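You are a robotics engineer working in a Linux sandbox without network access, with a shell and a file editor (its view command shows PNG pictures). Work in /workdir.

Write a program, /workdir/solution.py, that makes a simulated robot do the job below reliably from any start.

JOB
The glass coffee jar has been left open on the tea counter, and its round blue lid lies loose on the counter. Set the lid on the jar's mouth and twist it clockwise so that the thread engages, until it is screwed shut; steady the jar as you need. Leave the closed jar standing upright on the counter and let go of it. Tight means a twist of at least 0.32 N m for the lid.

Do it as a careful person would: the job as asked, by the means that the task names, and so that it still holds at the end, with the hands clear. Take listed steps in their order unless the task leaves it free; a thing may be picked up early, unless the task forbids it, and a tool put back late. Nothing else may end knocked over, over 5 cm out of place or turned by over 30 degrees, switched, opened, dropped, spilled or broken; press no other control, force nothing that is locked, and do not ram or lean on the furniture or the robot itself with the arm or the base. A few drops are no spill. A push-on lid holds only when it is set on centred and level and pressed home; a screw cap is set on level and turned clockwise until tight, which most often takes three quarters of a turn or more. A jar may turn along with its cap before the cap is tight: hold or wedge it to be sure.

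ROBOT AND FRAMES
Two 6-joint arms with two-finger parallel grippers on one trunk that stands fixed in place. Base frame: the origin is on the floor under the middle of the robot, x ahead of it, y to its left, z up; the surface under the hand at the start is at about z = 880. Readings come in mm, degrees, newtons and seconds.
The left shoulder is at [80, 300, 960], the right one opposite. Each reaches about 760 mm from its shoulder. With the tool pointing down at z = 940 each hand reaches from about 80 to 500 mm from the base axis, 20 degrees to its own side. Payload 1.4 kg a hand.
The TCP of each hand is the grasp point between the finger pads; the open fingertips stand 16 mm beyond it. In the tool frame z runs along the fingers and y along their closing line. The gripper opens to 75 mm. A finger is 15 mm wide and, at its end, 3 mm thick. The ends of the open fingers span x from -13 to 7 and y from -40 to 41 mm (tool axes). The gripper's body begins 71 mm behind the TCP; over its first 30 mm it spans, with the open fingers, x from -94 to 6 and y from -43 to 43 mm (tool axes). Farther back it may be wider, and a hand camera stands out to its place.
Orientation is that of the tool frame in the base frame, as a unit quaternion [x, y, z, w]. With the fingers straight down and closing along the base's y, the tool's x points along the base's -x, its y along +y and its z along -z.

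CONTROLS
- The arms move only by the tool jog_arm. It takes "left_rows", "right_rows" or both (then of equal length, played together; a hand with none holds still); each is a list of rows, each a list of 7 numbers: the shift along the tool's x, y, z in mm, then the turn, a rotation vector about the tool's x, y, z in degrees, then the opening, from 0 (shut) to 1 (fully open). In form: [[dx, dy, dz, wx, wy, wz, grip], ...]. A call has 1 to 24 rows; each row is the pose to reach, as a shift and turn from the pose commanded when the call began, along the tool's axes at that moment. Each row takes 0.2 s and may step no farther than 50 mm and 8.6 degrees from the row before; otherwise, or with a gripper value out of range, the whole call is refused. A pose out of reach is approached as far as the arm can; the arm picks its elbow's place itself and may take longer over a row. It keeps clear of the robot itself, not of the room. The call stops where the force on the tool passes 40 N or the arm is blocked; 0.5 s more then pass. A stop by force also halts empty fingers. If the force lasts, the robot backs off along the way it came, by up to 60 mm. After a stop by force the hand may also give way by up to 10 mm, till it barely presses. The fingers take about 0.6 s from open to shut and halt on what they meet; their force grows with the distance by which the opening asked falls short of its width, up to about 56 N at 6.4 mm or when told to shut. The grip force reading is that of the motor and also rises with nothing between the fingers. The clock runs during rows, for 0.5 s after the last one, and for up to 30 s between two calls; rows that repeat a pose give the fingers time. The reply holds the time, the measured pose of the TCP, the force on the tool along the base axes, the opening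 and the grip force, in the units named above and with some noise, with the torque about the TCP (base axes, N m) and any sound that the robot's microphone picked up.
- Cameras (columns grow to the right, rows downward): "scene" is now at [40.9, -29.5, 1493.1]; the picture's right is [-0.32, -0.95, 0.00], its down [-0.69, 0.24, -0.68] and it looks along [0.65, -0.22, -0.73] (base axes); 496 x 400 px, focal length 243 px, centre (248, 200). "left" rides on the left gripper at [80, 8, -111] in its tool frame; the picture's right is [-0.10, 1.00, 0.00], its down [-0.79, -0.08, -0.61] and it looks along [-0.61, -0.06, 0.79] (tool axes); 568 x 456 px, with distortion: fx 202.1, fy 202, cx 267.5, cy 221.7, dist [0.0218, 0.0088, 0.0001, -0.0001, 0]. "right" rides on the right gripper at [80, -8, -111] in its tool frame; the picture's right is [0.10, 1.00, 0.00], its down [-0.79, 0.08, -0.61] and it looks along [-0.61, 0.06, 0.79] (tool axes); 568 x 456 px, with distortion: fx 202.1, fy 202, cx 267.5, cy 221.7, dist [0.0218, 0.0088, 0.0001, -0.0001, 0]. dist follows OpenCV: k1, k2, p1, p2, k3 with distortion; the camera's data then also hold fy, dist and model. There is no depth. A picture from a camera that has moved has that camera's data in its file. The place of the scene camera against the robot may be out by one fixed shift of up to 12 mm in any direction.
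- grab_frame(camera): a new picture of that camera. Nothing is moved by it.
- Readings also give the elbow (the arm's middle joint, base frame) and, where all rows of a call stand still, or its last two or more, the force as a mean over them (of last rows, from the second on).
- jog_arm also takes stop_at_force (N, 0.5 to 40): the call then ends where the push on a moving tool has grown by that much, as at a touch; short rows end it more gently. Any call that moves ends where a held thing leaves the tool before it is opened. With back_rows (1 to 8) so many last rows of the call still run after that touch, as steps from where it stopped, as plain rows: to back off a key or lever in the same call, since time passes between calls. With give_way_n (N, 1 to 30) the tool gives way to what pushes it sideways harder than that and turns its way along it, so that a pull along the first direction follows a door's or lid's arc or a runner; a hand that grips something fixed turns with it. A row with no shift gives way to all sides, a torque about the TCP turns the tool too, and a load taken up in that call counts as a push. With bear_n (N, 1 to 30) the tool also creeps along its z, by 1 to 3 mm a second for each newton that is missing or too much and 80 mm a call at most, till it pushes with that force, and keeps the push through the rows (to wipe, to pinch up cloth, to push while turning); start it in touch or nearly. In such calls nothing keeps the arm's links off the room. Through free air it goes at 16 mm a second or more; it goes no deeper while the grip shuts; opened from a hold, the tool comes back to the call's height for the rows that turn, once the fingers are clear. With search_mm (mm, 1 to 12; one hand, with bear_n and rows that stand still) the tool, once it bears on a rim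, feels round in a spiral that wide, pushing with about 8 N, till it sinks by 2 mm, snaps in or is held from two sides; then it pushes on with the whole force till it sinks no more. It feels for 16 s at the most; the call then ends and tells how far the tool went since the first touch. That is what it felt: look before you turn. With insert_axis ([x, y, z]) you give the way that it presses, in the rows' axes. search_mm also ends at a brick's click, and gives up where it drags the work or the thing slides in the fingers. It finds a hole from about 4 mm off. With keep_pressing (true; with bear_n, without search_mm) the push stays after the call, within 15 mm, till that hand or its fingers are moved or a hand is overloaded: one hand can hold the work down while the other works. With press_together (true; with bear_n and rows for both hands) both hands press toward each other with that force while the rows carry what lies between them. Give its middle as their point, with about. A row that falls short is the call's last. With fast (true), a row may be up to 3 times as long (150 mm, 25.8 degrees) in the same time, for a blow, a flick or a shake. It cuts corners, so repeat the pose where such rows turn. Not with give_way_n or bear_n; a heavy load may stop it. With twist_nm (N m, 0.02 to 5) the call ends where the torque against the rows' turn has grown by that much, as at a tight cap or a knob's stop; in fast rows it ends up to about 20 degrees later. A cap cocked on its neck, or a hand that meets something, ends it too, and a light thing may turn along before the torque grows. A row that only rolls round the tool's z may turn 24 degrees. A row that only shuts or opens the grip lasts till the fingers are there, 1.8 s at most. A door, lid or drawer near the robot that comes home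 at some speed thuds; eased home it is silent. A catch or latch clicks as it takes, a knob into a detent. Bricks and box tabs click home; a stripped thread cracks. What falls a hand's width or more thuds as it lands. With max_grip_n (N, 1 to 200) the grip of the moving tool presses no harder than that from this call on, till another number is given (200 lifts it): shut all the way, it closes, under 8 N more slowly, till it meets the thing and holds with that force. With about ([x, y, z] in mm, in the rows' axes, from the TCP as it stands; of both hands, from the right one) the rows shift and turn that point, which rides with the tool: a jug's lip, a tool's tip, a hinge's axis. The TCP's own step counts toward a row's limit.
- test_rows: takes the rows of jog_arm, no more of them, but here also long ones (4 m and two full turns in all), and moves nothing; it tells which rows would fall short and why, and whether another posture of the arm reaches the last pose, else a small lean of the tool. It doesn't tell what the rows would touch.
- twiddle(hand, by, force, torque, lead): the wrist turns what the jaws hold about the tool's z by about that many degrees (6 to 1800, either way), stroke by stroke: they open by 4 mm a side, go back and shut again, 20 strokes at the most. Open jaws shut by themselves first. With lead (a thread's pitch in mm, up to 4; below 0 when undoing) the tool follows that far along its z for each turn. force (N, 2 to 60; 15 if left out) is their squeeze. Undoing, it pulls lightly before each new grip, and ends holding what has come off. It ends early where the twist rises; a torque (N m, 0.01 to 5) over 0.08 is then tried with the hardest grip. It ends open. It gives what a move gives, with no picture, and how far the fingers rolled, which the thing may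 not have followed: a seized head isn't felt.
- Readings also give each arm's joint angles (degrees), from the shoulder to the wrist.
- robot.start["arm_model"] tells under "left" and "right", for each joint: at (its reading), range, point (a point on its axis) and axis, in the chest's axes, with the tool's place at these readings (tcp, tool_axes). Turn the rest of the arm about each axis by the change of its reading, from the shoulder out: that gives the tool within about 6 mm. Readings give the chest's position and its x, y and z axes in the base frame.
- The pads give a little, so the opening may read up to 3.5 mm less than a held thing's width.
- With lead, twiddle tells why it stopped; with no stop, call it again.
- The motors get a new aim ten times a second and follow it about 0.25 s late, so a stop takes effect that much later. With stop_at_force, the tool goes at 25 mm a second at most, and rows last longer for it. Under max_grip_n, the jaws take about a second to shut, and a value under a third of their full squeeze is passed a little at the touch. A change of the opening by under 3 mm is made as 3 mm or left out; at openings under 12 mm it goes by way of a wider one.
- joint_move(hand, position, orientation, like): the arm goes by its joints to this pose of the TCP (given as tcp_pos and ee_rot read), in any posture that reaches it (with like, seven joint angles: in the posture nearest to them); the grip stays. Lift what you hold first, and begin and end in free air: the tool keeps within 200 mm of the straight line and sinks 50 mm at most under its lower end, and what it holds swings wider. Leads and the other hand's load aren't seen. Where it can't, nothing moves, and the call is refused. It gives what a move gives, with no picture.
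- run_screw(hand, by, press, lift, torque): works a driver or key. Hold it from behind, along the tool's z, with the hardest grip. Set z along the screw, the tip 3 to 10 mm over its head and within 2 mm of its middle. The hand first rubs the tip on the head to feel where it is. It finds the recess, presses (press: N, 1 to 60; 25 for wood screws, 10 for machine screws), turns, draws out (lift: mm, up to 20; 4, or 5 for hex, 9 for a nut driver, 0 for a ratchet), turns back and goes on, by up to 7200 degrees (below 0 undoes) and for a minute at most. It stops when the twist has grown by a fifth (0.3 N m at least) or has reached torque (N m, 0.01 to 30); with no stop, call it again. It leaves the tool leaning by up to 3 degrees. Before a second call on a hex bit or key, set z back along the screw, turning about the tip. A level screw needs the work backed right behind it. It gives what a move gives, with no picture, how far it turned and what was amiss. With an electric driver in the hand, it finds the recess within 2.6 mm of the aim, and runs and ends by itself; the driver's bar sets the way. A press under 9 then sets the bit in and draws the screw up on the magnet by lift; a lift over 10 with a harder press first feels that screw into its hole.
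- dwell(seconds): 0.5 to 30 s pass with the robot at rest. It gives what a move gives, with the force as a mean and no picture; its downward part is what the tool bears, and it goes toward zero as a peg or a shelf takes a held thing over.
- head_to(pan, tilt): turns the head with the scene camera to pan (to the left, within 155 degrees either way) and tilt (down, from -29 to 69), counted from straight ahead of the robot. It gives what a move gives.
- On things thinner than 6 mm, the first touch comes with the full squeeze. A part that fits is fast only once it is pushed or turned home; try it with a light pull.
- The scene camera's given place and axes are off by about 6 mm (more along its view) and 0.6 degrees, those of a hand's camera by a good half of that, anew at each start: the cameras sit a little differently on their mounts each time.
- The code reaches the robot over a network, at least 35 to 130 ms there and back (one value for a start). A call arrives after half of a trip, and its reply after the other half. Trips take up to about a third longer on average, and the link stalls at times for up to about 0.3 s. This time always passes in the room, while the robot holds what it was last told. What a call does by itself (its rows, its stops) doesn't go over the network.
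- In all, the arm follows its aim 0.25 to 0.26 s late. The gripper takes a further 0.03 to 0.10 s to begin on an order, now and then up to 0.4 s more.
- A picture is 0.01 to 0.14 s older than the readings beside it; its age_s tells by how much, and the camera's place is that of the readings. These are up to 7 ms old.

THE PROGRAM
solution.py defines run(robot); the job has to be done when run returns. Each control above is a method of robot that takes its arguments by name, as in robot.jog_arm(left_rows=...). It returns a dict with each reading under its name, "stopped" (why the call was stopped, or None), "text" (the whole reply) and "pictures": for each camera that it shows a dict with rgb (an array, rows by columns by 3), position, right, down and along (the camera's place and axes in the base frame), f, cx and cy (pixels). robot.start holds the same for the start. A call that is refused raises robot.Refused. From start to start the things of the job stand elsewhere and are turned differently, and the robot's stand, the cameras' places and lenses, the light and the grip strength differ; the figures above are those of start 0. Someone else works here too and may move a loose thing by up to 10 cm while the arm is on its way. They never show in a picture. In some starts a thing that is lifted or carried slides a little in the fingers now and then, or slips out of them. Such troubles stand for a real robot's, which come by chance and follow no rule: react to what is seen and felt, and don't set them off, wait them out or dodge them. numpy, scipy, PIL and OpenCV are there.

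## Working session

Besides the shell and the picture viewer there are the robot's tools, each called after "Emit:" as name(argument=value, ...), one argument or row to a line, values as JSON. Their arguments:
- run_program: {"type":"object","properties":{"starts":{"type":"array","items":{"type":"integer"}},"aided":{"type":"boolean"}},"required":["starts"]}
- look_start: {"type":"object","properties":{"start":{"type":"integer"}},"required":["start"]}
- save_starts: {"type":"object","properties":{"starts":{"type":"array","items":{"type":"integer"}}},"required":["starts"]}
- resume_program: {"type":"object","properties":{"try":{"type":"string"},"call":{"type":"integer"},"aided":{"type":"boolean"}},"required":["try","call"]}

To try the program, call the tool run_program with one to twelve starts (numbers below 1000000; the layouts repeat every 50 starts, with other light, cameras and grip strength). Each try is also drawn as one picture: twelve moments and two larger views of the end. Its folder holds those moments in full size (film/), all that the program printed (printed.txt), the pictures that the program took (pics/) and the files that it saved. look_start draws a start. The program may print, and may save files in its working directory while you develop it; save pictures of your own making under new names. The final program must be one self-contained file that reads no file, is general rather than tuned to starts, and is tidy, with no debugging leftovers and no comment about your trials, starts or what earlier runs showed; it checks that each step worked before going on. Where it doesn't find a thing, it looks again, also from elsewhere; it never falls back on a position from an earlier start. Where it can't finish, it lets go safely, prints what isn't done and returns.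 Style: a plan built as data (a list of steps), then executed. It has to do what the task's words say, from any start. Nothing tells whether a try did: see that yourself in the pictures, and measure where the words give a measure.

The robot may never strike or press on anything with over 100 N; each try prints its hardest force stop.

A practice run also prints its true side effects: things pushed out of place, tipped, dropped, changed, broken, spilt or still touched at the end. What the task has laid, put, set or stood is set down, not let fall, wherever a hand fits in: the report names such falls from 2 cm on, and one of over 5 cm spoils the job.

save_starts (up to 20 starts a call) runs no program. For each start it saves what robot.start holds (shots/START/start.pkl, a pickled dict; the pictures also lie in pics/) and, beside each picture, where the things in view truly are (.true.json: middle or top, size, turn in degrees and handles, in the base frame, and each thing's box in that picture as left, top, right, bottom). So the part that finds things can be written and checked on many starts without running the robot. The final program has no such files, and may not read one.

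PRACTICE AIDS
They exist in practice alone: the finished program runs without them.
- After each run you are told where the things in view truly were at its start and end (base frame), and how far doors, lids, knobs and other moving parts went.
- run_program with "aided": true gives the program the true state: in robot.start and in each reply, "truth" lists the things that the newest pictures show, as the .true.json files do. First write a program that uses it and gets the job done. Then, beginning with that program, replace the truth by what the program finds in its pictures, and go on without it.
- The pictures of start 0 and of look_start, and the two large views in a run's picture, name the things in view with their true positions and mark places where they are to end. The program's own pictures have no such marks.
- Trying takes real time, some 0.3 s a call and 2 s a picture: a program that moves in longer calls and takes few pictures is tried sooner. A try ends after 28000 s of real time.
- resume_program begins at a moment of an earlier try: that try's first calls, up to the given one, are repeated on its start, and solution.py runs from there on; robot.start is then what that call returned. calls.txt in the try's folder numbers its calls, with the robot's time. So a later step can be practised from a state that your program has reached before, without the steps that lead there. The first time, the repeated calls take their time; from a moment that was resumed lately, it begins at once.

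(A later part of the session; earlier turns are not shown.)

```bash
cd /workdir && ls && cat mk.sh && cat p1.py
```

```text
dev.py
kin.py
lib.py
lst.py
mk.sh
mont.py
my
p1.py
p2.py
p3.py
p4.py
pics
rect.py
runs
shots
solution.py
start0
t1.py
t10.py
t2.py
t3.py
t4.py
t5.py
t6.py
t7.py
t8.py
t9.py
vis.py
x1.py
x2.py
x3.py
#!/bin/bash
cd /workdir; cat p1.py p2.py p3.py p4.py > lib.py
if [ -n "$1" ]; then cat lib.py dev.py $1 > solution.py; else cp lib.py solution.py; fi
python3 -c "import solution"
"""Screw the blue lid onto the coffee jar."""
import cv2
import numpy as np
from scipy.spatial.transform import Rotation as Rot

UP = np.array([0.0, 0.0, 1.0])
FLAT = np.array([1.0, 1.0, 0.0])

# Sizes of the things, in mm.
COUNTER_Z = 880.0
COUNTER_THICKNESS = 38.0
LID_RADIUS, LID_HEIGHT = 32.5, 26.0
JAR_HEIGHT = 163.0
JAR_PROFILE = np.array([(0, 33), (4, 36.5), (14, 39.5), (30, 39.7), (40, 38.6), (50, 36.3), (61, 34.8), (70, 35.6),
                        (80, 37.4), (88, 38.5), (108, 38.2), (114, 37), (133, 29), (163, 29)], float)
LABEL_SPAN = (14.0, 88.0)
GLASS_WALL = 1.4

# The robot: mm and degrees.
MAX_ROWS = 24
ARM_BASES = {"left": np.array([60.0, 300.0, 960.0]), "right": np.array([60.0, -300.0, 960.0])}
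SHOULDER_OFFSET, UPPER_ARM, FOREARM, WRIST_LINK = 20.0, 264.0, 252.2, 74.0
WRIST_IN_TOOL = np.array([-44.0, 0.0, -166.3])
JOINT_LAG = np.array([0.22, 0.42, 0.48, 0.40, 0.28, 0.30])
# A finger's outline near its tip, in tool axes, with y counted from its pad.
FINGER_EDGE = np.array([(5.6, 7.3, -8), (5.6, 3.1, 16), (5.6, 0.3, 16), (-6, 0.3, 16), (-24.6, 0.3, -7)])
# A finger's cross-sections from tip to root: (z, lowest x, thickness).
FINGER_SECTIONS = [(16, -6, 3), (-7, -25, 7.5), (-27, -48, 19), (-45, -94, 35), (-60, -94, 35)]
# Boxes round the gripper's body: lowest and highest x, y, z.
BODY_BOXES = [((-94, 8), (-50, 50), (-85, -51)), ((-75, -13), (-31, 31), (-150, -80))]


def unit(v):
    return v / np.linalg.norm(v, axis=-1, keepdims=True)


def heading_vector(degrees):
    return np.array([np.cos(np.radians(degrees)), np.sin(np.radians(degrees)), 0.0])


def heading_of(v):
    return np.degrees(np.arctan2(v[1], v[0]))


def grid(*axes):
    return np.stack(np.meshgrid(*axes, indexing="ij"), -1).reshape(-1, len(axes))


def steps_within(reach, step):
    n = int(round(reach / step))
    return step * np.arange(-n, n + 1)


def ramp(value, low, high):
    return np.clip((value - low) / (high - low), 0, 1).astype(np.float32)


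# ---------------------------------------------------------------- pictures

class View:
    """A picture with its camera, and how light and how blue each pixel is."""

    def __init__(self, picture):
        self.rgb = np.ascontiguousarray(picture["rgb"])
        self.eye = np.array(picture["position"], float)
        self.axes = Rot.from_matrix(np.column_stack([picture[k] for k in ("right", "down", "along")])).as_matrix()
        self.focal = np.array([picture["f"], picture.get("fy", picture["f"])])
        self.centre = np.array([picture["cx"], picture["cy"]]) - 0.5
        self.dist = np.array(picture.get("dist", np.zeros(5)), float)
        self.hidden = np.zeros(self.rgb.shape[:2], np.float32)
        colour = cv2.GaussianBlur(self.rgb.astype(np.float32), (0, 0), 0.6)
        pixels = colour[::3, ::3].reshape(-1, 3)
        level = pixels.sum(1)
        pale = pixels[(level > np.percentile(level, 60)) & (np.ptp(pixels, axis=1) < 0.12 * level)]
        white = np.median(pale, axis=0) if len(pale) > 200 else np.full(3, np.percentile(level, 80) / 3)
        colour /= np.maximum(white, 1).astype(np.float32)
        self.light = colour.mean(2)
        self.blue = (colour[..., 2] - colour[..., 0]) / (colour[..., 2] + colour[..., 0] + 0.1)
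        self.solid = np.maximum(1 - ramp(self.light, 0.25, 0.45), ramp(self.blue, 0.05, 0.25))
        self.colour = colour

    def _distort(self, xy):
        k1, k2, p1, p2, k3 = self.dist
        x, y = xy[..., 0], xy[..., 1]
        r2 = x * x + y * y
        gain = 1 + r2 * (k1 + r2 * (k2 + r2 * k3))
        return np.stack([x * gain + 2 * p1 * x * y + p2 * (r2 + 2 * x * x),
                         y * gain + p1 * (r2 + 2 * y * y) + 2 * p2 * x * y], -1)

    def project(self, points):
        local = (points - self.eye) @ self.axes
        xy = np.clip(local[..., :2] / np.maximum(local[..., 2:], 1.0), -4, 4)
        return self._distort(xy) * self.focal + self.centre

    def rays(self, pixels):
        seen = (pixels - self.centre) / self.focal
        xy = seen.copy()
        for _ in range(12):
            xy += 0.8 * (seen - self._distort(xy))
        return unit(np.concatenate([xy, np.ones_like(xy[..., :1])], -1)) @ self.axes.T

    @staticmethod
    def sample(image, pixels, outside=0.0):
        flat = pixels.reshape(-1, 2).astype(np.float32)
        padded = np.concatenate([flat, np.zeros((-len(flat) % 1024, 2), np.float32)]).reshape(-1, 1024, 2)
        values = cv2.remap(image, padded, None, cv2.INTER_LINEAR, borderValue=outside)
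        return values.reshape(-1, *image.shape[2:])[:len(flat)].reshape(pixels.shape[:-1] + image.shape[2:])

    def visible(self, pixels):
        return self.sample(self.hidden, pixels, outside=1.0) < 0.01


def room_axes(view, yaws):
    """The room's axes as this view has them, from its straight lines; also their uncertainty in degrees."""
    grey = np.clip(view.light * 170, 0, 255).astype(np.uint8)
    found = cv2.createLineSegmentDetector(cv2.LSD_REFINE_STD, 0.9, 0.6, 1.0).detect(grey)[0]
    lines = np.zeros((0, 2, 2)) if found is None else found.reshape(-1, 2, 2).astype(float)
    length = np.linalg.norm(lines[:, 0] - lines[:, 1], axis=1)
    keep = length > 14
    if keep.sum() < 10:
        return np.eye(3), np.inf
    keep &= view.visible(lines.mean(1))
    rays, length = view.rays(lines[keep]), length[keep]
    normal, middle = unit(np.cross(rays[:, 0], rays[:, 1])), unit(rays.sum(1))

    def spread(axes):
        return np.sqrt(np.maximum(1 - (middle @ axes) ** 2, 0.02))

    tilts = steps_within(9, 1.5)
    options = Rot.from_euler("zxy", grid(yaws, tilts, tilts), degrees=True).as_matrix()
    misfit = np.abs(normal @ options / spread(options)).min(-1)
    axes = options[(np.exp(-0.5 * (misfit / 0.022) ** 2) @ length).argmax()]
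    each = np.arange(len(length))
    for width in (0.03, 0.02, 0.015, 0.01, 0.01, 0.01):
        errors = normal @ axes / spread(axes)
        which = np.abs(errors).argmin(1)
        error, sigma = errors[each, which], np.hypot(width, 0.3 / length)
        weight = np.minimum(length, 90) / 30 / (sigma * (1 + (error / sigma) ** 2)) ** 2
        slope = np.cross(axes.T[which], normal) / spread(axes)[each, which][:, None]
        information = slope.T @ (slope * weight[:, None]) + 100 * np.eye(3)
        axes = Rot.from_rotvec(-np.linalg.solve(information, slope.T @ (weight * error))).as_matrix() @ axes
    return axes, np.degrees(np.sqrt(np.diag(np.linalg.inv(information)).max()))


# ---------------------------------------------------------------- the counter, seen from the head

def jar_radius(height):
    return np.interp(height, *JAR_PROFILE.T)


def front_edge(view, room_yaw):
    """Distance of the counter's front edge from the base, along the room's depth; None if it isn't seen."""
    inward, along = heading_vector(room_yaw), heading_vector(room_yaw + 90)
    depths, sideways = np.arange(300.0, 700.0), np.arange(-260.0, 260.0, 4)
    points = depths[:, None, None] * inward + sideways[:, None] * along + (COUNTER_Z - COUNTER_THICKNESS) * UP
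    wood = np.median(-view.sample(view.blue, view.project(points)), axis=1)
    rise = np.convolve(wood, np.r_[np.ones(10), 0, -np.ones(10)] / 10, "same")[12:-12]
    return depths[12 + rise.argmax()] if rise.max() > 0.08 else None


def best_place(view, places, patches):
    """The place where a thing's patches (across, height, toward the eye; image; weight) match best, and its score."""
    toward = unit((view.eye - places) * FLAT)
    across = np.cross(UP, toward)
    score = 0.0
    for offsets, image, weight in patches:
        points = (places[:, None] + offsets[:, :1] * across[:, None] + offsets[:, 1:2] * UP
                  + offsets[:, 2:] * toward[:, None])
        score = score + weight * view.sample(image, view.project(points)).mean(1)
    return places[score.argmax()], score.max()


def ring(radius, height, angles):
    """Points round an upright axis; angle 0 faces the eye."""
    radius, height, angles = np.broadcast_arrays(radius, height, np.radians(angles))
    return np.stack([radius * np.sin(angles), height, radius * np.cos(angles)], -1).reshape(-1, 3)


def lid_patches(view):
    blue = ramp(view.blue, 0.0, 0.4)
    inside = np.vstack([ring(np.array([[12.0], [28.0]]), LID_HEIGHT, np.arange(0, 360, 30)),
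                        ring(LID_RADIUS - 1, np.array([[5.0], [16.0]]), np.arange(-60, 61, 20))])
    outside = np.vstack([ring(LID_RADIUS + 6, 0.0, np.arange(-90, 91, 20)),
                         ring(LID_RADIUS + 6, LID_HEIGHT + 3, np.arange(90, 271, 20))])
    return [(inside, blue, 1.0), (outside, blue, -0.5), (outside, 1 - ramp(view.light, 0.15, 0.3), -0.5)]


def jar_patches(view):
    dark = 1 - ramp(view.light, 0.2, 0.45)
    wood = ramp(-view.blue, 0.05, 0.2) * (1 - dark)
    label = np.maximum(ramp(view.blue, 0.05, 0.25), ramp(view.light, 0.45, 0.7) * (1 - wood))
    angles = np.arange(-60, 61, 15)
    heights = np.arange(22.0, 75.0, 10)[:, None]
    coffee = np.vstack([ring(37.0, np.array([[93.0], [101.0], [109.0]]), angles), ring(37.0, 9.0, angles)])
    sides = np.arange(5.0, 115.0, 10)[:, None]
    outside = np.vstack([ring(jar_radius(sides) + 7, sides, np.array([-90, 90])), ring(44.0, 0.0, angles)])
    return [(coffee, dark, 0.6), (ring(jar_radius(heights), heights, angles), label, 0.4),
            (outside, np.maximum(dark, ramp(view.blue, 0.05, 0.25)), -0.6)]


def search_counter(view, patches, places):
    """Where on the counter, among and around the places, the patches match best; and the score."""
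    place, _ = best_place(view, places, patches)
    return best_place(view, place + grid(steps_within(7, 1), steps_within(7, 1), [0.0]), patches)
```

```bash
cd /workdir && cat p2.py p3.py
```

```text
# ---------------------------------------------------------------- outlines, seen from a hand

DARK, BLUE, ANY = range(3)


def round_outline(eye, foot, axis, sides, arcs):
    """Outline points of a round thing, with outward steps and the kind of edge that each should show.

    sides: rows of (height, radius, slope of the radius, kind); arcs: (height, radius, outward along the axis, kind).
    """
    eye_height = (eye - foot) @ axis
    toward = eye - foot - eye_height * axis
    distance = np.linalg.norm(toward)
    toward, across = toward / distance, np.cross(axis, toward) / distance
    points, outward, kinds = [], [], []
    height, radius, slope, kind = sides.T
    cosine = np.clip((radius + slope * (eye_height - height)) / distance, -0.9, 0.9)
    for side in (-1, 1):
        radial = np.outer(cosine, toward) + np.outer(side * np.sqrt(1 - cosine ** 2), across)
        points.append(foot + radius[:, None] * radial + np.outer(height, axis))
        outward.append(unit(radial - np.outer(slope, axis)))
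        kinds.append(kind)
    for height, radius, way, kind in arcs:
        near = (eye_height - height) * way < 0
        angles = np.radians(np.linspace(-58, 58, 15) if near else np.linspace(110, 250, 15))
        radial = np.outer(np.cos(angles), toward) + np.outer(np.sin(angles), across)
        rim = foot + radius * radial + height * axis
        normal = unit(np.cross(np.cross(axis, radial), rim - eye))
        points.append(rim)
        outward.append(normal * np.sign(way * normal @ axis)[:, None])
        kinds.append(np.full(len(angles), kind))
    return np.vstack(points), np.vstack(outward), np.concatenate(kinds)


def lid_outline(eye, foot, axis=UP):
    sides = np.array([(height, LID_RADIUS, 0, BLUE) for height in np.arange(4.0, 23.0, 2)])
    return round_outline(eye, foot, axis, sides, [(0.0, LID_RADIUS, -1, BLUE), (LID_HEIGHT - 0.3, LID_RADIUS - 0.7, 1, BLUE)])


def jar_outline(eye, foot, axis=UP):
    heights = np.r_[np.arange(8.0, 88.0, 3), np.arange(91.0, 118.0, 1.5)]
    labelled = (heights > LABEL_SPAN[0]) & (heights < LABEL_SPAN[1])
    sides = np.column_stack([heights, jar_radius(heights) - GLASS_WALL * np.where(labelled, 0.5, 1.0),
                             (jar_radius(heights + 2) - jar_radius(heights - 2)) / 4, np.where(labelled, ANY, DARK)])
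    return round_outline(eye, foot, axis, sides, [(3.5, 34.0, -1, DARK)])


def finger_outline(eye, tcp, turn, gap):
    """The edges of both fingers near their tips."""
    points, outward = [], []
    for side in (-1, 1):
        corners = tcp + turn.apply((FINGER_EDGE + [0, gap / 2, 0]) * [1, side, 1])
        for a, b, count in zip(corners, corners[1:], (10, 2, 6, 10)):
            normal = unit(np.cross(b - a, a - eye))
            points.append(a + np.outer((np.arange(count) + 0.5) / count, b - a))
            outward.append(np.tile(normal * np.sign(normal @ (a + b - 2 * corners.mean(0))), (count, 1)))
    points = np.vstack(points)
    return points, np.vstack(outward), np.full(len(points), DARK)


def edge_strength(view, inner, outer, kinds):
    """From 0 to 1: how well each pair of pixels looks like the two sides of its edge."""
    darker = np.log((view.sample(view.light, outer) + 0.04) / (view.sample(view.light, inner) + 0.04)) / 0.7
    bluer = (view.sample(view.blue, inner) - view.sample(view.blue, outer)) / 0.3
    strength = np.where(kinds == DARK, darker, np.where(kinds == BLUE, bluer, np.maximum(darker, bluer)))
    return np.clip(strength, 0, 1) * (view.visible(inner) & view.visible(outer))


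def slide_outline(view, outline, place, reach):
    """The place within reach (across, up, toward the eye) at which the outline lies best on edges."""
    for step, span in ((2.5, np.array(reach)), (0.8, np.full(3, 2.4) * [1, 1, 2])):
        toward = unit(view.eye - place)
        across = unit(np.cross(UP, toward)) if abs(toward[2]) < 0.95 else view.axes[:, 0]
        shifts = grid(*map(steps_within, span, (step, step, 2 * step))) @ [across, np.cross(toward, across), toward]
        points, outward, kinds = outline(place)
        moved, margin = points + shifts[:, None], (1.2 + 0.5 * step) * outward
        strength = edge_strength(view, view.project(moved - margin), view.project(moved + margin), kinds)
        beyond = view.project(moved + 6 * outward)
        strength -= 0.4 * view.sample(view.solid, beyond) * view.visible(beyond)
        place = place + shifts[strength.mean(1).argmax()]
    return place


def edge_offsets(view, points, outward, kinds, window):
    """For outline points: pixel, normal, how far outward the real edge lies, and its strength."""
    pixels = view.project(points)
    normals = unit(view.project(points + outward) - pixels)
    run = steps_within(window + 1.0, 0.25)
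    colours = view.sample(view.colour, pixels[:, None] + run[:, None] * normals[:, None])
    change = colours[:, -4:].mean(1) - colours[:, :4].mean(1)
    change[kinds == DARK], change[kinds == BLUE] = (1, 1, 1), (1, 0, -1)
    profile = np.einsum("ntc,nc->nt", colours, change)
    rise = np.maximum(profile[:, 6:] - profile[:, :-6], 1e-6) ** 4
    run = run[3:-3]
    rise *= np.abs(run - run[rise.argmax(1)][:, None]) < 1.3
    offsets = rise @ run / rise.sum(1)
    edges = pixels + offsets[:, None] * normals
    strength = edge_strength(view, edges - 2 * normals, edges + 2 * normals, kinds)
    return pixels, normals, offsets, strength * (np.abs(offsets) < window - 0.3)


def fit_outline(view, outline, guess, leeway):
    """Adjust the outline's parameters to the picture's edges.

    Returns them, their uncertainty, and the share of the outline that was found.
    """
    values = np.array(guess, float)
    for window, width in ((3.0, 1.5), (3.0, 1.0), (2.5, 0.7), (2.0, 0.6), (2.0, 0.6)):
        pixels, normals, offsets, strength = edge_offsets(view, *outline(values), window)
        slopes = np.column_stack([((view.project(outline(values + 0.01 * change)[0]) - pixels) * normals).sum(1) / 0.01
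                                  for change in np.eye(len(values))])
        slopes[np.abs(slopes).max(1) > 20] = 0
        weight = strength ** 2 / (1 + (offsets / width) ** 2)
        information = slopes.T @ (slopes * weight[:, None]) + np.diag(leeway ** -2.0)
        values += np.linalg.solve(information, slopes.T @ (weight * offsets) + (guess - values) / leeway ** 2)
    return values, np.sqrt(np.diag(np.linalg.inv(information))), np.mean((strength > 0.4) & (np.abs(offsets) < 1.2))


def find_outline(view, outline, guess, reach):
    place = slide_outline(view, outline, guess, reach)
    return fit_outline(view, outline, place, np.full(3, 10.0))


def hide_gripper(view, tcp, turn, gap, fingers=True):
    """Mark the pixels that the camera's own gripper covers."""
    blocks = [grid(*box) for box in BODY_BOXES]
    for side in (-1, 1) if fingers else ():
        sections = [grid([x, 6], [side * gap / 2, side * (gap / 2 + thick)], [z]) for z, x, thick in FINGER_SECTIONS]
        blocks += [np.vstack(pair) for pair in zip(sections, sections[1:])]
    mask = np.zeros(view.hidden.shape, np.uint8)
    for block in blocks:
        cv2.fillConvexPoly(mask, cv2.convexHull(np.round(view.project(tcp + turn.apply(block))).astype(np.int32)), 1)
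    view.hidden = cv2.dilate(mask, np.ones((5, 5), np.uint8)).astype(np.float32)


# ---------------------------------------------------------------- the hands

class Trouble(Exception):
    """A step did not work."""


def tool_turn(heading, lean):
    """Fingers along this heading, leaning up from straight down by this much, closing line level."""
    return Rot.from_euler("ZY", [heading, 180 - lean], degrees=True)


def joint_angles(side, place, turn):
    """The six joint angles for a tool pose, each from its neutral place, and the reach that is left over."""
    wrist = place + turn.apply(WRIST_IN_TOOL) - ARM_BASES[side]
    swing = np.arctan2(wrist[1], wrist[0])
    pitch, yaw, roll = (Rot.from_euler("z", -swing) * turn * Rot.from_euler("y", -np.pi / 2)).as_euler("YZX")
    out = np.hypot(*wrist[:2]) - SHOULDER_OFFSET - WRIST_LINK * np.cos(pitch)
    up = wrist[2] + WRIST_LINK * np.sin(pitch)
    span = np.hypot(out, up)
    elbow = np.arccos(np.clip((span ** 2 - UPPER_ARM ** 2 - FOREARM ** 2) / (2 * UPPER_ARM * FOREARM), -1, 1))
    shoulder = np.arctan2(out, up) - np.arctan2(FOREARM * np.sin(elbow), UPPER_ARM + FOREARM * np.cos(elbow))
    nod = pitch - shoulder - elbow + np.radians(76.2)
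    return np.degrees([swing, shoulder, elbow, nod, yaw, roll]), UPPER_ARM + FOREARM - span


def within_reach(side, place, turn, spare=8.0):
    angles, left_over = joint_angles(side, place, turn)
    return left_over > spare and np.all(np.abs(angles[2:]) < [155, 83, 83, 112])


class Hand:
    """One arm. It keeps the commanded pose, and how the hand and its camera truly stand against the readings."""

    def __init__(self, robot, side, readings):
        self.robot, self.side, self.readings = robot, side, readings
        self.aim, self.aim_turn, self.opening = self.place, self.read_turn, 1.0
        self.skew = Rot.identity()
        first = View(robot.start["pictures"][side])
        self.mount = self.read_turn.inv().apply(first.eye - self.place)
        self.mount_turn = self.read_turn.inv() * Rot.from_matrix(first.axes)
        self.true_mount = None
        self.find_mount(first)

    def reading(self, name):
        return np.array(self.readings[f"{self.side}_{name}"], float)

    @property
    def place(self):
        return self.reading("tcp_pos")

    @property
    def read_turn(self):
        return Rot.from_quat(self.reading("ee_rot"))

    @property
    def turn(self):
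        return self.read_turn * self.skew

    @property
    def gap(self):
        return float(self.reading("finger_gap"))

    def find_mount(self, view):
        """Learn where the camera truly sits, from where it sees its own fingertips."""
        turn = Rot.from_matrix(view.axes) * self.mount_turn.inv()
        tcp, _, share = find_outline(view, lambda at: finger_outline(view.eye, at, turn, self.gap),
                                     view.eye - turn.apply(self.mount), (13, 13, 20))
        if share > 0.75:
            self.true_mount = turn.inv().apply(view.eye - tcp)

    def look(self, room_yaw, mask_fingers=True):
        """A picture from this hand, with the camera's pose put right by the fingertips and the room's lines."""
        view = View(self.robot.grab_frame(camera=self.side)["pictures"][self.side])
        if self.true_mount is None:
            self.find_mount(view)
        mount = self.mount if self.true_mount is None else self.true_mount
        read_turn = Rot.from_matrix(view.axes) * self.mount_turn.inv()
        tcp = view.eye - read_turn.apply(self.mount)
        self.readings.update({f"{self.side}_tcp_pos": tcp, f"{self.side}_ee_rot": read_turn.as_quat()})

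        def stand(fingers):
            view.axes, view.eye = (self.turn * self.mount_turn).as_matrix(), tcp + self.turn.apply(mount)
            hide_gripper(view, tcp, self.turn, self.gap, fingers)

        stand(True)
        seen_axes, doubt = room_axes(view, room_yaw + steps_within(9, 1.5))
        skew = read_turn.inv() * Rot.from_euler("z", room_yaw, degrees=True) * Rot.from_matrix(seen_axes.T) * self.turn
        if doubt < 0.45 and np.degrees(skew.magnitude()) < 12:
            self.skew = skew
        stand(mask_fingers)
        return view

    def play(self, poses, **options):
        """Run through commanded poses (place, turn), one a row. Returns why it was stopped, if it was."""
        for first in range(0, len(poses), MAX_ROWS):
            part, back = poses[first:first + MAX_ROWS], self.aim_turn.inv()
            rows = [[*map(float, back.apply(place - self.aim)), *map(float, (back * turn).as_rotvec(degrees=True)),
                     self.opening] for place, turn in part]
            self.readings.update(self.robot.jog_arm(**{f"{self.side}_rows": rows}, **options))
            if self.readings["stopped"]:
                self.aim, self.aim_turn = self.place, self.read_turn
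                return self.readings["stopped"]
            self.aim, self.aim_turn = part[-1]
        return None

    def command(self, place, read_turn, step):
        """Move the command along a straight line, by step mm a row at the most."""
        rotation = (read_turn * self.aim_turn.inv()).as_rotvec(degrees=True)
        count = 1 + int(max(np.linalg.norm(place - self.aim) / step, np.linalg.norm(rotation) / min(6.0, step / 2)))
        stopped = self.play([(self.aim + share * (place - self.aim),
                              Rot.from_rotvec(share * rotation, degrees=True) * self.aim_turn)
                             for share in np.arange(1, count + 1) / count])
        if stopped:
            raise Trouble(f"the {self.side} hand was stopped: {stopped}")

    def travel(self, place, turn=None, step=25.0):
        """Go straight to a place and a true orientation, to within what the soft joints lag."""
        self.command(place, self.read_turn if turn is None else turn * self.skew.inv(), step)

    def nudge(self, place, turn, step=6.0, loaded=False):
        """One move toward a pose, with each joint commanded beyond it by as much as it is going to lag."""
        goal = turn * self.skew.inv()
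        wanted, now, aimed = (joint_angles(self.side, *pose)[0] for pose in (
            (place, goal), (self.place, self.read_turn), (self.aim, self.aim_turn)))
        way = np.sign(wanted - now) * (np.abs(wanted - now) > 0.04)
        lag = aimed - now if loaded else way * np.clip(way * (aimed - now), JOINT_LAG, 2.5 * JOINT_LAG)
        rates = np.column_stack([joint_angles(self.side, place + d[:3], Rot.from_rotvec(d[3:], degrees=True) * goal)[0]
                                 - wanted for d in 0.05 * np.eye(6)]) / 0.05
        lead = np.linalg.lstsq(rates, lag, rcond=1e-3)[0]
        self.command(place + lead[:3], Rot.from_rotvec(lead[3:], degrees=True) * goal, step)

    def misses(self, place, turn):
        """How far the hand is from a pose: in mm, and in degrees."""
        return np.linalg.norm(place - self.place), np.degrees((turn * self.turn.inv()).magnitude())

    def settle(self, place, turn, within=1.2, step=6.0, loaded=False, tries=6):
        for _ in range(tries):
            distance, angle = self.misses(place, turn)
            if distance < within and angle < 0.7 * within:
                return True
            self.nudge(place, turn, step, loaded)
        return False

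    def grip(self, opening, force=200):
        self.opening = opening
        self.play([(self.aim, self.aim_turn)] * 2, max_grip_n=force)
```

```bash
cd /workdir && cat p4.py dev.py x3.py; cat mont.py
```

```text
# ---------------------------------------------------------------- the job

PARKED = {"left": np.array([330.0, 330.0, 1060.0]), "right": np.array([330.0, -330.0, 1060.0])}
NECK_LEAN, NECK_GRIP_HEIGHT = 62.0, 152.0
WAIST_GRIP_HEIGHT, WAIST_GRIP_DEPTH, WAIST_HEADING = 56.0, 8.0, 25.0
LID_LEAN, LID_GRIP_HEIGHT, LID_GRIP_DEPTH = 52.0, 18.5, 4.0
SPOT_FROM_EDGE, SPOT_FROM_LEFT_ARM = 58.0, 545.0
ROOM_FOR_LID = 150.0


class Job:
    def __init__(self, robot):
        self.robot, self.readings = robot, dict(robot.start)
        self.left, self.right = (Hand(robot, side, self.readings) for side in ("left", "right"))
        self.room_yaw = self.edge = self.lid = self.jar = None

    def on_counter(self, depth, sideways):
        return (np.multiply.outer(self.edge + depth, heading_vector(self.room_yaw))
                + np.multiply.outer(sideways, heading_vector(self.room_yaw + 90)) + COUNTER_Z * UP)

    def park(self, hand):
        hand.travel(PARKED[hand.side], tool_turn(0, 45))

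    def clear_the_view(self):
        for hand in (self.left, self.right):
            hand.travel(hand.place + [-50, 0, 60])
            self.park(hand)

    def survey(self):
        self.readings.update(self.robot.head_to(pan=-3, tilt=50))
        view = View(self.robot.grab_frame(camera="scene")["pictures"]["scene"])
        axes, _ = room_axes(view, steps_within(30, 1.5))
        self.room_yaw = heading_of(axes[:, 0])
        view.axes = Rot.from_euler("z", self.room_yaw, degrees=True).as_matrix() @ axes.T @ view.axes
        self.edge = front_edge(view, self.room_yaw)
        places = self.on_counter(*grid(np.arange(20, 330, 6), np.arange(-420, 400, 6)).T)
        self.lid, _ = search_counter(view, lid_patches(view), places)
        self.jar, _ = search_counter(view, jar_patches(view), places)
        spots = self.on_counter(SPOT_FROM_EDGE, np.arange(-20.0, 80.0))
        self.spot = spots[np.abs(np.linalg.norm(spots - ARM_BASES["left"], axis=1) - SPOT_FROM_LEFT_ARM).argmin()]

    def see(self, hand, outline, guess, reach, least):
        view = hand.look(self.room_yaw)
        place, _, share = find_outline(view, lambda at: outline(view.eye, at), guess, reach)
        if share < least:
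            raise Trouble(f"the {hand.side} hand does not see it")
        return place

    def approach(self, hand, outline, foot, heading, lean, stations, least):
        """Go through stations (back from the thing, above its foot), looking anew at each."""
        turn, ahead = tool_turn(heading, lean), heading_vector(heading)
        hand.travel(foot - stations[0][0] * ahead + stations[0][1] * UP, turn)
        foot = self.see(hand, outline, foot, (32, 25, 40), least)
        for back, height in stations[1:]:
            hand.settle(foot - back * ahead + height * UP, turn, step=10.0)
            foot = self.see(hand, outline, foot, (8, 8, 10), least)
        return foot

    def grip_neck(self):
        hand = self.right
        heading = heading_of(self.jar - ARM_BASES["right"])
        self.neck_turn = tool_turn(heading, NECK_LEAN)
        foot = self.approach(hand, jar_outline, self.jar, heading, NECK_LEAN,
                             [(100, NECK_GRIP_HEIGHT), (55, NECK_GRIP_HEIGHT)], 0.35)
        hand.settle(foot + NECK_GRIP_HEIGHT * UP, self.neck_turn, within=1.5)
        hand.grip(0.0)
        self.jar_to_hand = hand.place - self.jar

    def carry_jar(self, goal):
        hand, end = self.right, goal + self.jar_to_hand
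        start = hand.place
        hand.settle(start + 12 * UP, self.neck_turn, within=3.0, loaded=True, tries=10)
        count = 1 + int(np.linalg.norm(end - start) / 50)
        first, last = heading_of(self.neck_turn.apply(UP)), heading_of(end - ARM_BASES["right"])
        for share in np.arange(1, count + 1) / count:
            self.neck_turn = tool_turn(first + share * (last - first), NECK_LEAN)
            hand.nudge(start + share * (end - start) + 12 * UP, self.neck_turn, 10.0, loaded=True)
        hand.settle(end + 8 * UP, self.neck_turn, within=3.0, loaded=True)
        hand.travel(end - 2 * UP, self.neck_turn, step=4.0)
        self.jar = goal

    def make_room_for_lid(self):
        apart = (self.lid - self.jar) @ heading_vector(self.room_yaw + 90)
        if apart < ROOM_FOR_LID:
            self.carry_jar(self.on_counter(SPOT_FROM_EDGE, self.lid @ heading_vector(self.room_yaw + 90) - ROOM_FOR_LID))

    def pick_lid(self):
        hand = self.left
        heading = heading_of(self.lid - ARM_BASES["left"])
        turn = tool_turn(heading, LID_LEAN)
        hand.travel(self.lid - 90 * heading_vector(heading) + 110 * UP, turn)
        foot = self.approach(hand, lid_outline, self.lid, heading, LID_LEAN,
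                             [(70, 70), (30, 45), (LID_GRIP_DEPTH, LID_GRIP_HEIGHT)], 0.5)
        hand.settle(foot - LID_GRIP_DEPTH * heading_vector(heading) + LID_GRIP_HEIGHT * UP, turn)
        hand.grip(0.0)
        hand.travel(hand.place + 40 * UP - 25 * heading_vector(heading), turn, step=10.0)
        hand.travel(self.spot + [0, 190, 80], tool_turn(-10, LID_LEAN), step=15.0)

    def bring_jar(self):
        hand = self.right
        self.carry_jar(self.spot)
        hand.grip(1.0)
        self.jar_by_right = hand.place - NECK_GRIP_HEIGHT * UP
        hand.travel(hand.place - 100 * unit(self.neck_turn.apply(UP) * FLAT), self.neck_turn, step=12.0)

    def face_waist(self):
        hand, heading = self.right, self.room_yaw + WAIST_HEADING
        hand.travel(self.jar_by_right - 100 * heading_vector(heading) + NECK_GRIP_HEIGHT * UP, tool_turn(heading, 90))
        self.jar_by_right = self.approach(hand, jar_outline, self.jar_by_right, heading, 90,
                                          [(100, 125), (90, WAIST_GRIP_HEIGHT)], 0.3)

    def hover_lid(self):
        hand = self.left
        self.lid_heading = heading_of(self.spot - ARM_BASES["left"])
        turn, ahead = tool_turn(self.lid_heading, LID_LEAN), heading_vector(self.lid_heading)
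        above = (JAR_HEIGHT + LID_GRIP_HEIGHT + 22) * UP
        hand.travel(self.spot - 70 * ahead + [0, 70, 0] + above, turn, step=15.0)
        hand.travel(self.spot - 50 * ahead + above, turn, step=15.0)
        self.jar_by_left = self.see(hand, jar_outline, self.spot, (32, 25, 40), 0.3)
        hand.settle(self.jar_by_left - LID_GRIP_DEPTH * ahead + (JAR_HEIGHT + LID_GRIP_HEIGHT + 8) * UP, turn)
        self.jar_by_left = self.see(hand, jar_outline, self.jar_by_left, (8, 8, 10), 0.3)


PLAN = [Job.clear_the_view, Job.survey, Job.grip_neck, Job.make_room_for_lid, Job.pick_lid, Job.bring_jar,
        Job.face_waist, Job.hover_lid]


def run(robot):
    job = Job(robot)
    for step in PLAN:
        step(job)


# ======== development harness
import pickle, os, traceback
np.set_printoptions(precision=1, suppress=True, linewidth=200)
DEV = dict(calls=0, log=[], truth={}, step='', verbose=False)
class Spy:
    def __init__(s, robot): s._r = robot; s.start = robot.start; s.Refused = robot.Refused
    def __getattr__(s, name):
        def f(**kw):
            r = getattr(s._r, name)(**kw); DEV['calls'] += 1
            if r.get('truth'):
                for t in r['truth']:
                    if t['name'] in ('lid', 'coffee jar'): DEV['truth'][t['name']] = t
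            if r.get('stopped'): print('   STOP', name, r['stopped'])
            extra = [l for l in r['text'].split('\n') if l and not l.startswith(('time_s', 'left', 'right', 'chest', 'head', 'taken'))]
            if extra and name != 'test_rows': print('   TEXT', extra)
            if name == 'grab_frame': DEV['pic'] = r['pictures'][kw['camera']]
            elif DEV['verbose'] and name == 'jog_arm':
                h = 'left' if 'left_rows' in kw else 'right'
                print('   jog', DEV['calls'], h, len(kw[h + '_rows']), r[h + '_tcp_pos'], 'F', r[h + '_force'], 'M', r[h + '_moment'], r[h + '_finger_gap'], tr())
            return r
        return f
def tr():
    return ' '.join('%s %s y%d t%s' % (k[-3:], [int(x) for x in t['centre']], t['yaw'], t['tilt']) for k, t in DEV['truth'].items())
_look = Hand.look
def look(self, *a, **k):
    v = _look(self, *a, **k)
    DEV['log'].append(dict(step=DEV['step'], call=DEV['calls'], side=self.side, pic=DEV['pic'], eye=v.eye, axes=v.axes, tcp=self.place, turn=self.turn.as_quat(),
                           gap=self.gap, truth=dict(DEV['truth']), fits=[]))
    return v
Hand.look = look
_fit = fit_outline
def fit_outline(view, outline, guess, leeway):
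    r = _fit(view, outline, guess, leeway)
    if DEV['log'] and np.array_equal(view.eye, DEV['log'][-1]['eye']):
        e = DEV['log'][-1]; px, n, o, w = edge_offsets(view, *outline(r[0]), 2.0)
        e['fits'].append(dict(values=r[0], sd=r[1], share=r[2], px=px, o=o, w=w))
        print('   fit', len(DEV['log']) - 1, e['side'], len(px), r[0], 'sd', r[1], 'q %.2f' % r[2], 'tcp', e['tcp'], tr())
    return r
def save(job, name):
    st = {k: v for k, v in job.__dict__.items() if k not in ('robot', 'left', 'right', 'readings')}
    hands = {h: {k: v for k, v in getattr(job, h).__dict__.items() if k not in ('robot', 'readings')} for h in ('left', 'right')}
    pickle.dump((st, hands, {k: v for k, v in job.readings.items() if k != 'pictures'}, DEV['calls']), open(f'state_{name}.pkl', 'wb'))
def restore(robot, path):
    st, hands, rd, DEV['calls'] = pickle.load(open(path, 'rb'))
    job = Job.__new__(Job); job.__dict__.update(st); job.robot = robot; job.readings = rd
    for h in hands:
        o = Hand.__new__(Hand); o.__dict__.update(hands[h]); o.robot = robot; o.readings = rd; setattr(job, h, o)
    return job
def traced(step):
    def f(job, *a, **k):
        DEV['step'] = step.__name__
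        print('STEP', step.__name__)
        r = step(job, *a, **k)
        print('  done call', DEV['calls'], 't', job.readings['time_s'], 'gaps', job.left.gap, job.right.gap, tr())
        save(job, step.__name__)
        return r
    f.__name__ = step.__name__; f.__doc__ = step.__doc__
    return f
def dev_run(robot, body):
    try: body(Spy(robot))
    except Exception: traceback.print_exc(file=__import__('sys').stdout)
    pickle.dump(DEV['log'], open('log.pkl', 'wb'))
def body(robot):
    job=Job(robot)
    for s in PLAN:
        DEV['verbose']=s.__name__ in('bring_jar',)
        traced(s)(job)
    job.right.look(job.room_yaw);robot.grab_frame(camera='scene')
def run(robot): dev_run(robot,body)
import sys,cv2,numpy as np
# mont.py out cols scale files...
out=sys.argv[1];cols=int(sys.argv[2]);sc=float(sys.argv[3]);ims=[]
for f in sys.argv[4:]:
    im=cv2.imread(f)
    if ('left' in f or 'right' in f) and 'my/' not in f: im=im[::-1,::-1].copy()
    im=cv2.resize(im,None,fx=sc,fy=sc,interpolation=cv2.INTER_CUBIC if sc>1 else cv2.INTER_AREA)
    cv2.putText(im,f.split('/')[-1][:-4],(3,14),0,0.5,(0,255,255),1)
    ims.append(im)
H=max(i.shape[0] for i in ims);W=max(i.shape[1] for i in ims)
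rows=(len(ims)+cols-1)//cols
m=np.zeros((rows*H,cols*W,3),np.uint8)
for k,i in enumerate(ims): m[k//cols*H:k//cols*H+i.shape[0],k%cols*W:k%cols*W+i.shape[1]]=i
cv2.imwrite(out,m)
```

```bash
cd /workdir && cat runs/007_start0/printed.txt | cut -c1-220; ls runs/007_start0 runs/007_start0/pics
```

```text
STEP clear_the_view
  done call 4 t 7.3 gaps 75.0 75.0 jar [550, -88, 961] y-63 t0 lid [590, 23, 893] y-7 t0
STEP survey
  done call 6 t 8.6 gaps 75.0 75.0 jar [550, -88, 961] y-63 t0 lid [590, 23, 893] y-7 t0
STEP grip_neck
   fit 0 right 105 [550.6 -83.4 884.9] sd [0.9 0.5 0.7] q 0.70 tcp [ 469.9 -131.6 1029.5] jar [550, -88, 961] y-63 t0 lid [590, 23, 893] y-7 t0
   fit 1 right 105 [547.8 -85.6 886.2] sd [0.6 0.3 0.7] q 0.57 tcp [ 499.6 -104.3 1037. ] jar [550, -88, 961] y-63 t0 lid [590, 23, 893] y-7 t0
  done call 13 t 19.9 gaps 75.0 58.7 jar [550, -87, 962] y-62 t0 lid [590, 23, 893] y-7 t0
STEP make_room_for_lid
  done call 31 t 40.1 gaps 75.0 58.7 jar [530, -118, 962] y-63 t0 lid [590, 23, 893] y-7 t0
STEP pick_lid
   fit 2 left 50 [588.3  14.8 890.9] sd [0.8 0.6 0.4] q 1.00 tcp [543.7  56.9 955.6] jar [530, -118, 962] y-63 t0 lid [590, 23, 893] y-7 t0
   fit 3 left 50 [587.2  15.6 893.5] sd [0.7 0.4 0.3] q 1.00 tcp [560.6  28.7 934.4] jar [530, -118, 961] y-63 t0 lid [590, 23, 893] y-7 t0
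   fit 4 left 50 [588.4  17.2 893.2] sd [0.7 0.6 0.2] q 0.62 tcp [583.7  18.  911.4] jar [530, -118, 962] y-63 t0 lid [590, 23, 893] y-7 t0
  done call 49 t 61.8 gaps 64.0 58.7 jar [530, -118, 961] y-63 t0 lid [562, 200, 936] y10 t1
STEP bring_jar
   jog 50 right 2 [526.6, -116.9, 1039.7] F [-5.2, -2.2, -5.3] M [0.18, -0.23, 0.07] 58.7 jar [528, -119, 962] y-63 t0 lid [561, 200, 936] y10 t1
   jog 51 right 3 [524.1, -119.5, 1040.7] F [-6.1, -2.6, -5.4] M [0.16, -0.17, 0.02] 58.7 jar [523, -121, 962] y-63 t1 lid [561, 200, 936] y10 t1
   jog 52 right 3 [523.0, -118.5, 1041.4] F [3.0, 1.1, -3.0] M [0.04, 0.12, -0.01] 58.7 jar [522, -122, 962] y-63 t2 lid [561, 200, 936] y10 t1
   jog 53 right 2 [525.6, -119.8, 1043.1] F [-3.8, -1.1, -4.4] M [0.04, -0.01, 0.02] 58.7 jar [524, -121, 964] y-63 t1 lid [561, 200, 936] y10 t1
   jog 54 right 2 [529.1, -118.4, 1041.4] F [-4.4, -1.6, -6.3] M [-0.05, 0.08, 0.02] 58.7 jar [528, -120, 962] y-63 t1 lid [561, 200, 936] y10 t1
   jog 55 right 2 [533.4, -116.1, 1049.0] F [-0.3, -1.2, -3.9] M [-0.02, 0.08, 0.02] 58.7 jar [535, -117, 969] y-63 t1 lid [561, 200, 936] y10 t1
   jog 56 right 1 [533.1, -117.0, 1048.5] F [-7.5, -2.3, -10.0] M [0.06, -0.19, 0.03] 58.7 jar [534, -117, 969] y-63 t1 lid [561, 200, 936] y10 t1
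   jog 57 right 1 [532.3, -115.2, 1048.7] F [0.0, 0.5, -4.4] M [0.01, 0.01, 0.08] 58.7 jar [534, -117, 969] y-63 t1 lid [561, 200, 936] y10 t1
   jog 58 right 1 [532.6, -116.5, 1048.8] F [-2.2, -0.4, -7.4] M [0.06, -0.08, 0.01] 58.7 jar [534, -117, 969] y-63 t1 lid [561, 200, 936] y10 t1
   jog 59 right 1 [532.5, -116.8, 1048.6] F [-1.2, -0.4, -8.0] M [0.03, -0.03, 0.01] 58.7 jar [533, -118, 968] y-63 t1 lid [561, 200, 936] y10 t1
   jog 60 right 5 [536.0, -74.5, 1054.8] F [-6.9, -4.3, -10.0] M [0.06, -0.03, 0.0] 58.7 jar [538, -77, 975] y-60 t1 lid [561, 200, 936] y10 t1
   jog 61 right 5 [542.9, -28.5, 1050.4] F [-3.4, -3.1, -4.9] M [0.03, -0.04, 0.0] 58.7 jar [546, -31, 971] y-56 t1 lid [561, 200, 936] y10 t1
   jog 62 right 5 [545.2, 17.2, 1049.7] F [-6.1, -4.1, -7.9] M [0.07, -0.13, 0.03] 58.7 jar [548, 14, 969] y-51 t1 lid [561, 200, 936] y10 t1
   jog 63 right 1 [546.0, 17.4, 1048.1] F [2.5, 1.5, -2.4] M [-0.05, 0.06, -0.02] 58.7 jar [549, 14, 967] y-51 t1 lid [561, 200, 936] y10 t1
   jog 64 right 1 [546.2, 17.1, 1047.1] F [0.9, 0.7, -3.2] M [-0.02, 0.04, -0.04] 58.7 jar [549, 14, 967] y-51 t1 lid [561, 200, 936] y10 t1
   jog 65 right 1 [546.2, 15.9, 1045.0] F [3.8, 2.0, -2.4] M [-0.05, 0.1, -0.07] 58.7 jar [548, 14, 964] y-51 t0 lid [561, 200, 936] y10 t1
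   jog 66 right 1 [546.1, 16.6, 1044.9] F [-0.3, -0.2, -3.7] M [-0.04, 0.06, -0.01] 58.7 jar [548, 14, 964] y-51 t0 lid [561, 200, 936] y10 t1
   jog 67 right 1 [545.9, 16.7, 1045.3] F [3.0, 1.8, -2.5] M [-0.02, 0.04, -0.02] 58.7 jar [548, 14, 964] y-51 t0 lid [561, 200, 936] y10 t1
   jog 68 right 1 [546.1, 17.2, 1042.8] F [2.3, 0.7, -2.6] M [0.0, 0.03, -0.03] 58.7 jar [548, 15, 962] y-51 t1 lid [561, 200, 936] y10 t1
   jog 69 right 15 [546.7, 18.4, 1040.4] F [4.3, 1.9, 0.4] M [0.02, 0.04, 0.06] 58.7 jar [550, 16, 962] y-51 t0 lid [561, 200, 936] y10 t1
   jog 70 right 2 [544.8, 16.7, 1037.1] F [1.0, -0.1, -0.6] M [0.08, -0.07, -0.02] 74.9 jar [550, 16, 961] y-51 t0 lid [561, 200, 936] y10 t1
   jog 71 right 9 [461.1, -36.6, 1032.9] F [5.3, 3.2, 1.5] M [-0.04, 0.07, -0.02] 74.9 jar [550, 16, 961] y-51 t0 lid [561, 200, 936] y10 t1
  done call 71 t 88.9 gaps 64.0 74.9 jar [550, 16, 961] y-51 t0 lid [561, 200, 936] y10 t1
STEP face_waist
   fit 5 right 105 [536.2  15.8 890.7] sd [0.8 0.3 0.6] q 0.63 tcp [ 450.3  -14.4 1015.2] jar [550, 16, 961] y-51 t0 lid [561, 200, 936] y10 t1
   fit 6 right 105 [535.5  16.8 887.3] sd [1.2 0.4 1.6] q 0.47 tcp [450.2 -11.9 946.4] jar [550, 16, 961] y-51 t0 lid [561, 200, 936] y10 t1
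  done call 78 t 96.4 gaps 64.0 74.9 jar [550, 16, 961] y-51 t0 lid [561, 200, 936] y10 t1
STEP hover_lid
   fit 7 left 105 [540.8  12.6 897. ] sd [0.6 0.5 1.1] q 0.44 tcp [ 514.8   39.2 1085.7] jar [550, 16, 961] y-51 t0 lid [522, 43, 1068] y-9 t1
   fit 8 left 105 [540.2  12.3 898.4] sd [0.7 0.5 1.4] q 0.33 tcp [ 537.8   14.9 1086.6] jar [550, 16, 961] y-51 t0 lid [545, 19, 1068] y-10 t1
  done call 83 t 103.9 gaps 64.0 74.9 jar [550, 16, 961] y-51 t0 lid [545, 19, 1068] y-10 t1
runs/007_start0:
calls.txt
film
film.png
log.pkl
pics
printed.txt
solution.py
state_bring_jar.pkl
state_clear_the_view.pkl
state_face_waist.pkl
state_grip_neck.pkl
state_hover_lid.pkl
state_make_room_for_lid.pkl
state_pick_lid.pkl
state_survey.pkl

runs/007_start0/pics:
000_left.json
000_left.png
000_right.json
000_right.png
000_scene.json
000_scene.png
007_scene.json
007_scene.png
009_right.json
009_right.png
012_right.json
012_right.png
041_left.json
041_left.png
049_left.json
049_left.png
054_left.json
054_left.png
089_right.json
089_right.png
094_right.json
094_right.png
097_left.json
097_left.png
100_left.json
100_left.png
101_right.json
101_right.png
102_scene.json
102_scene.png
```

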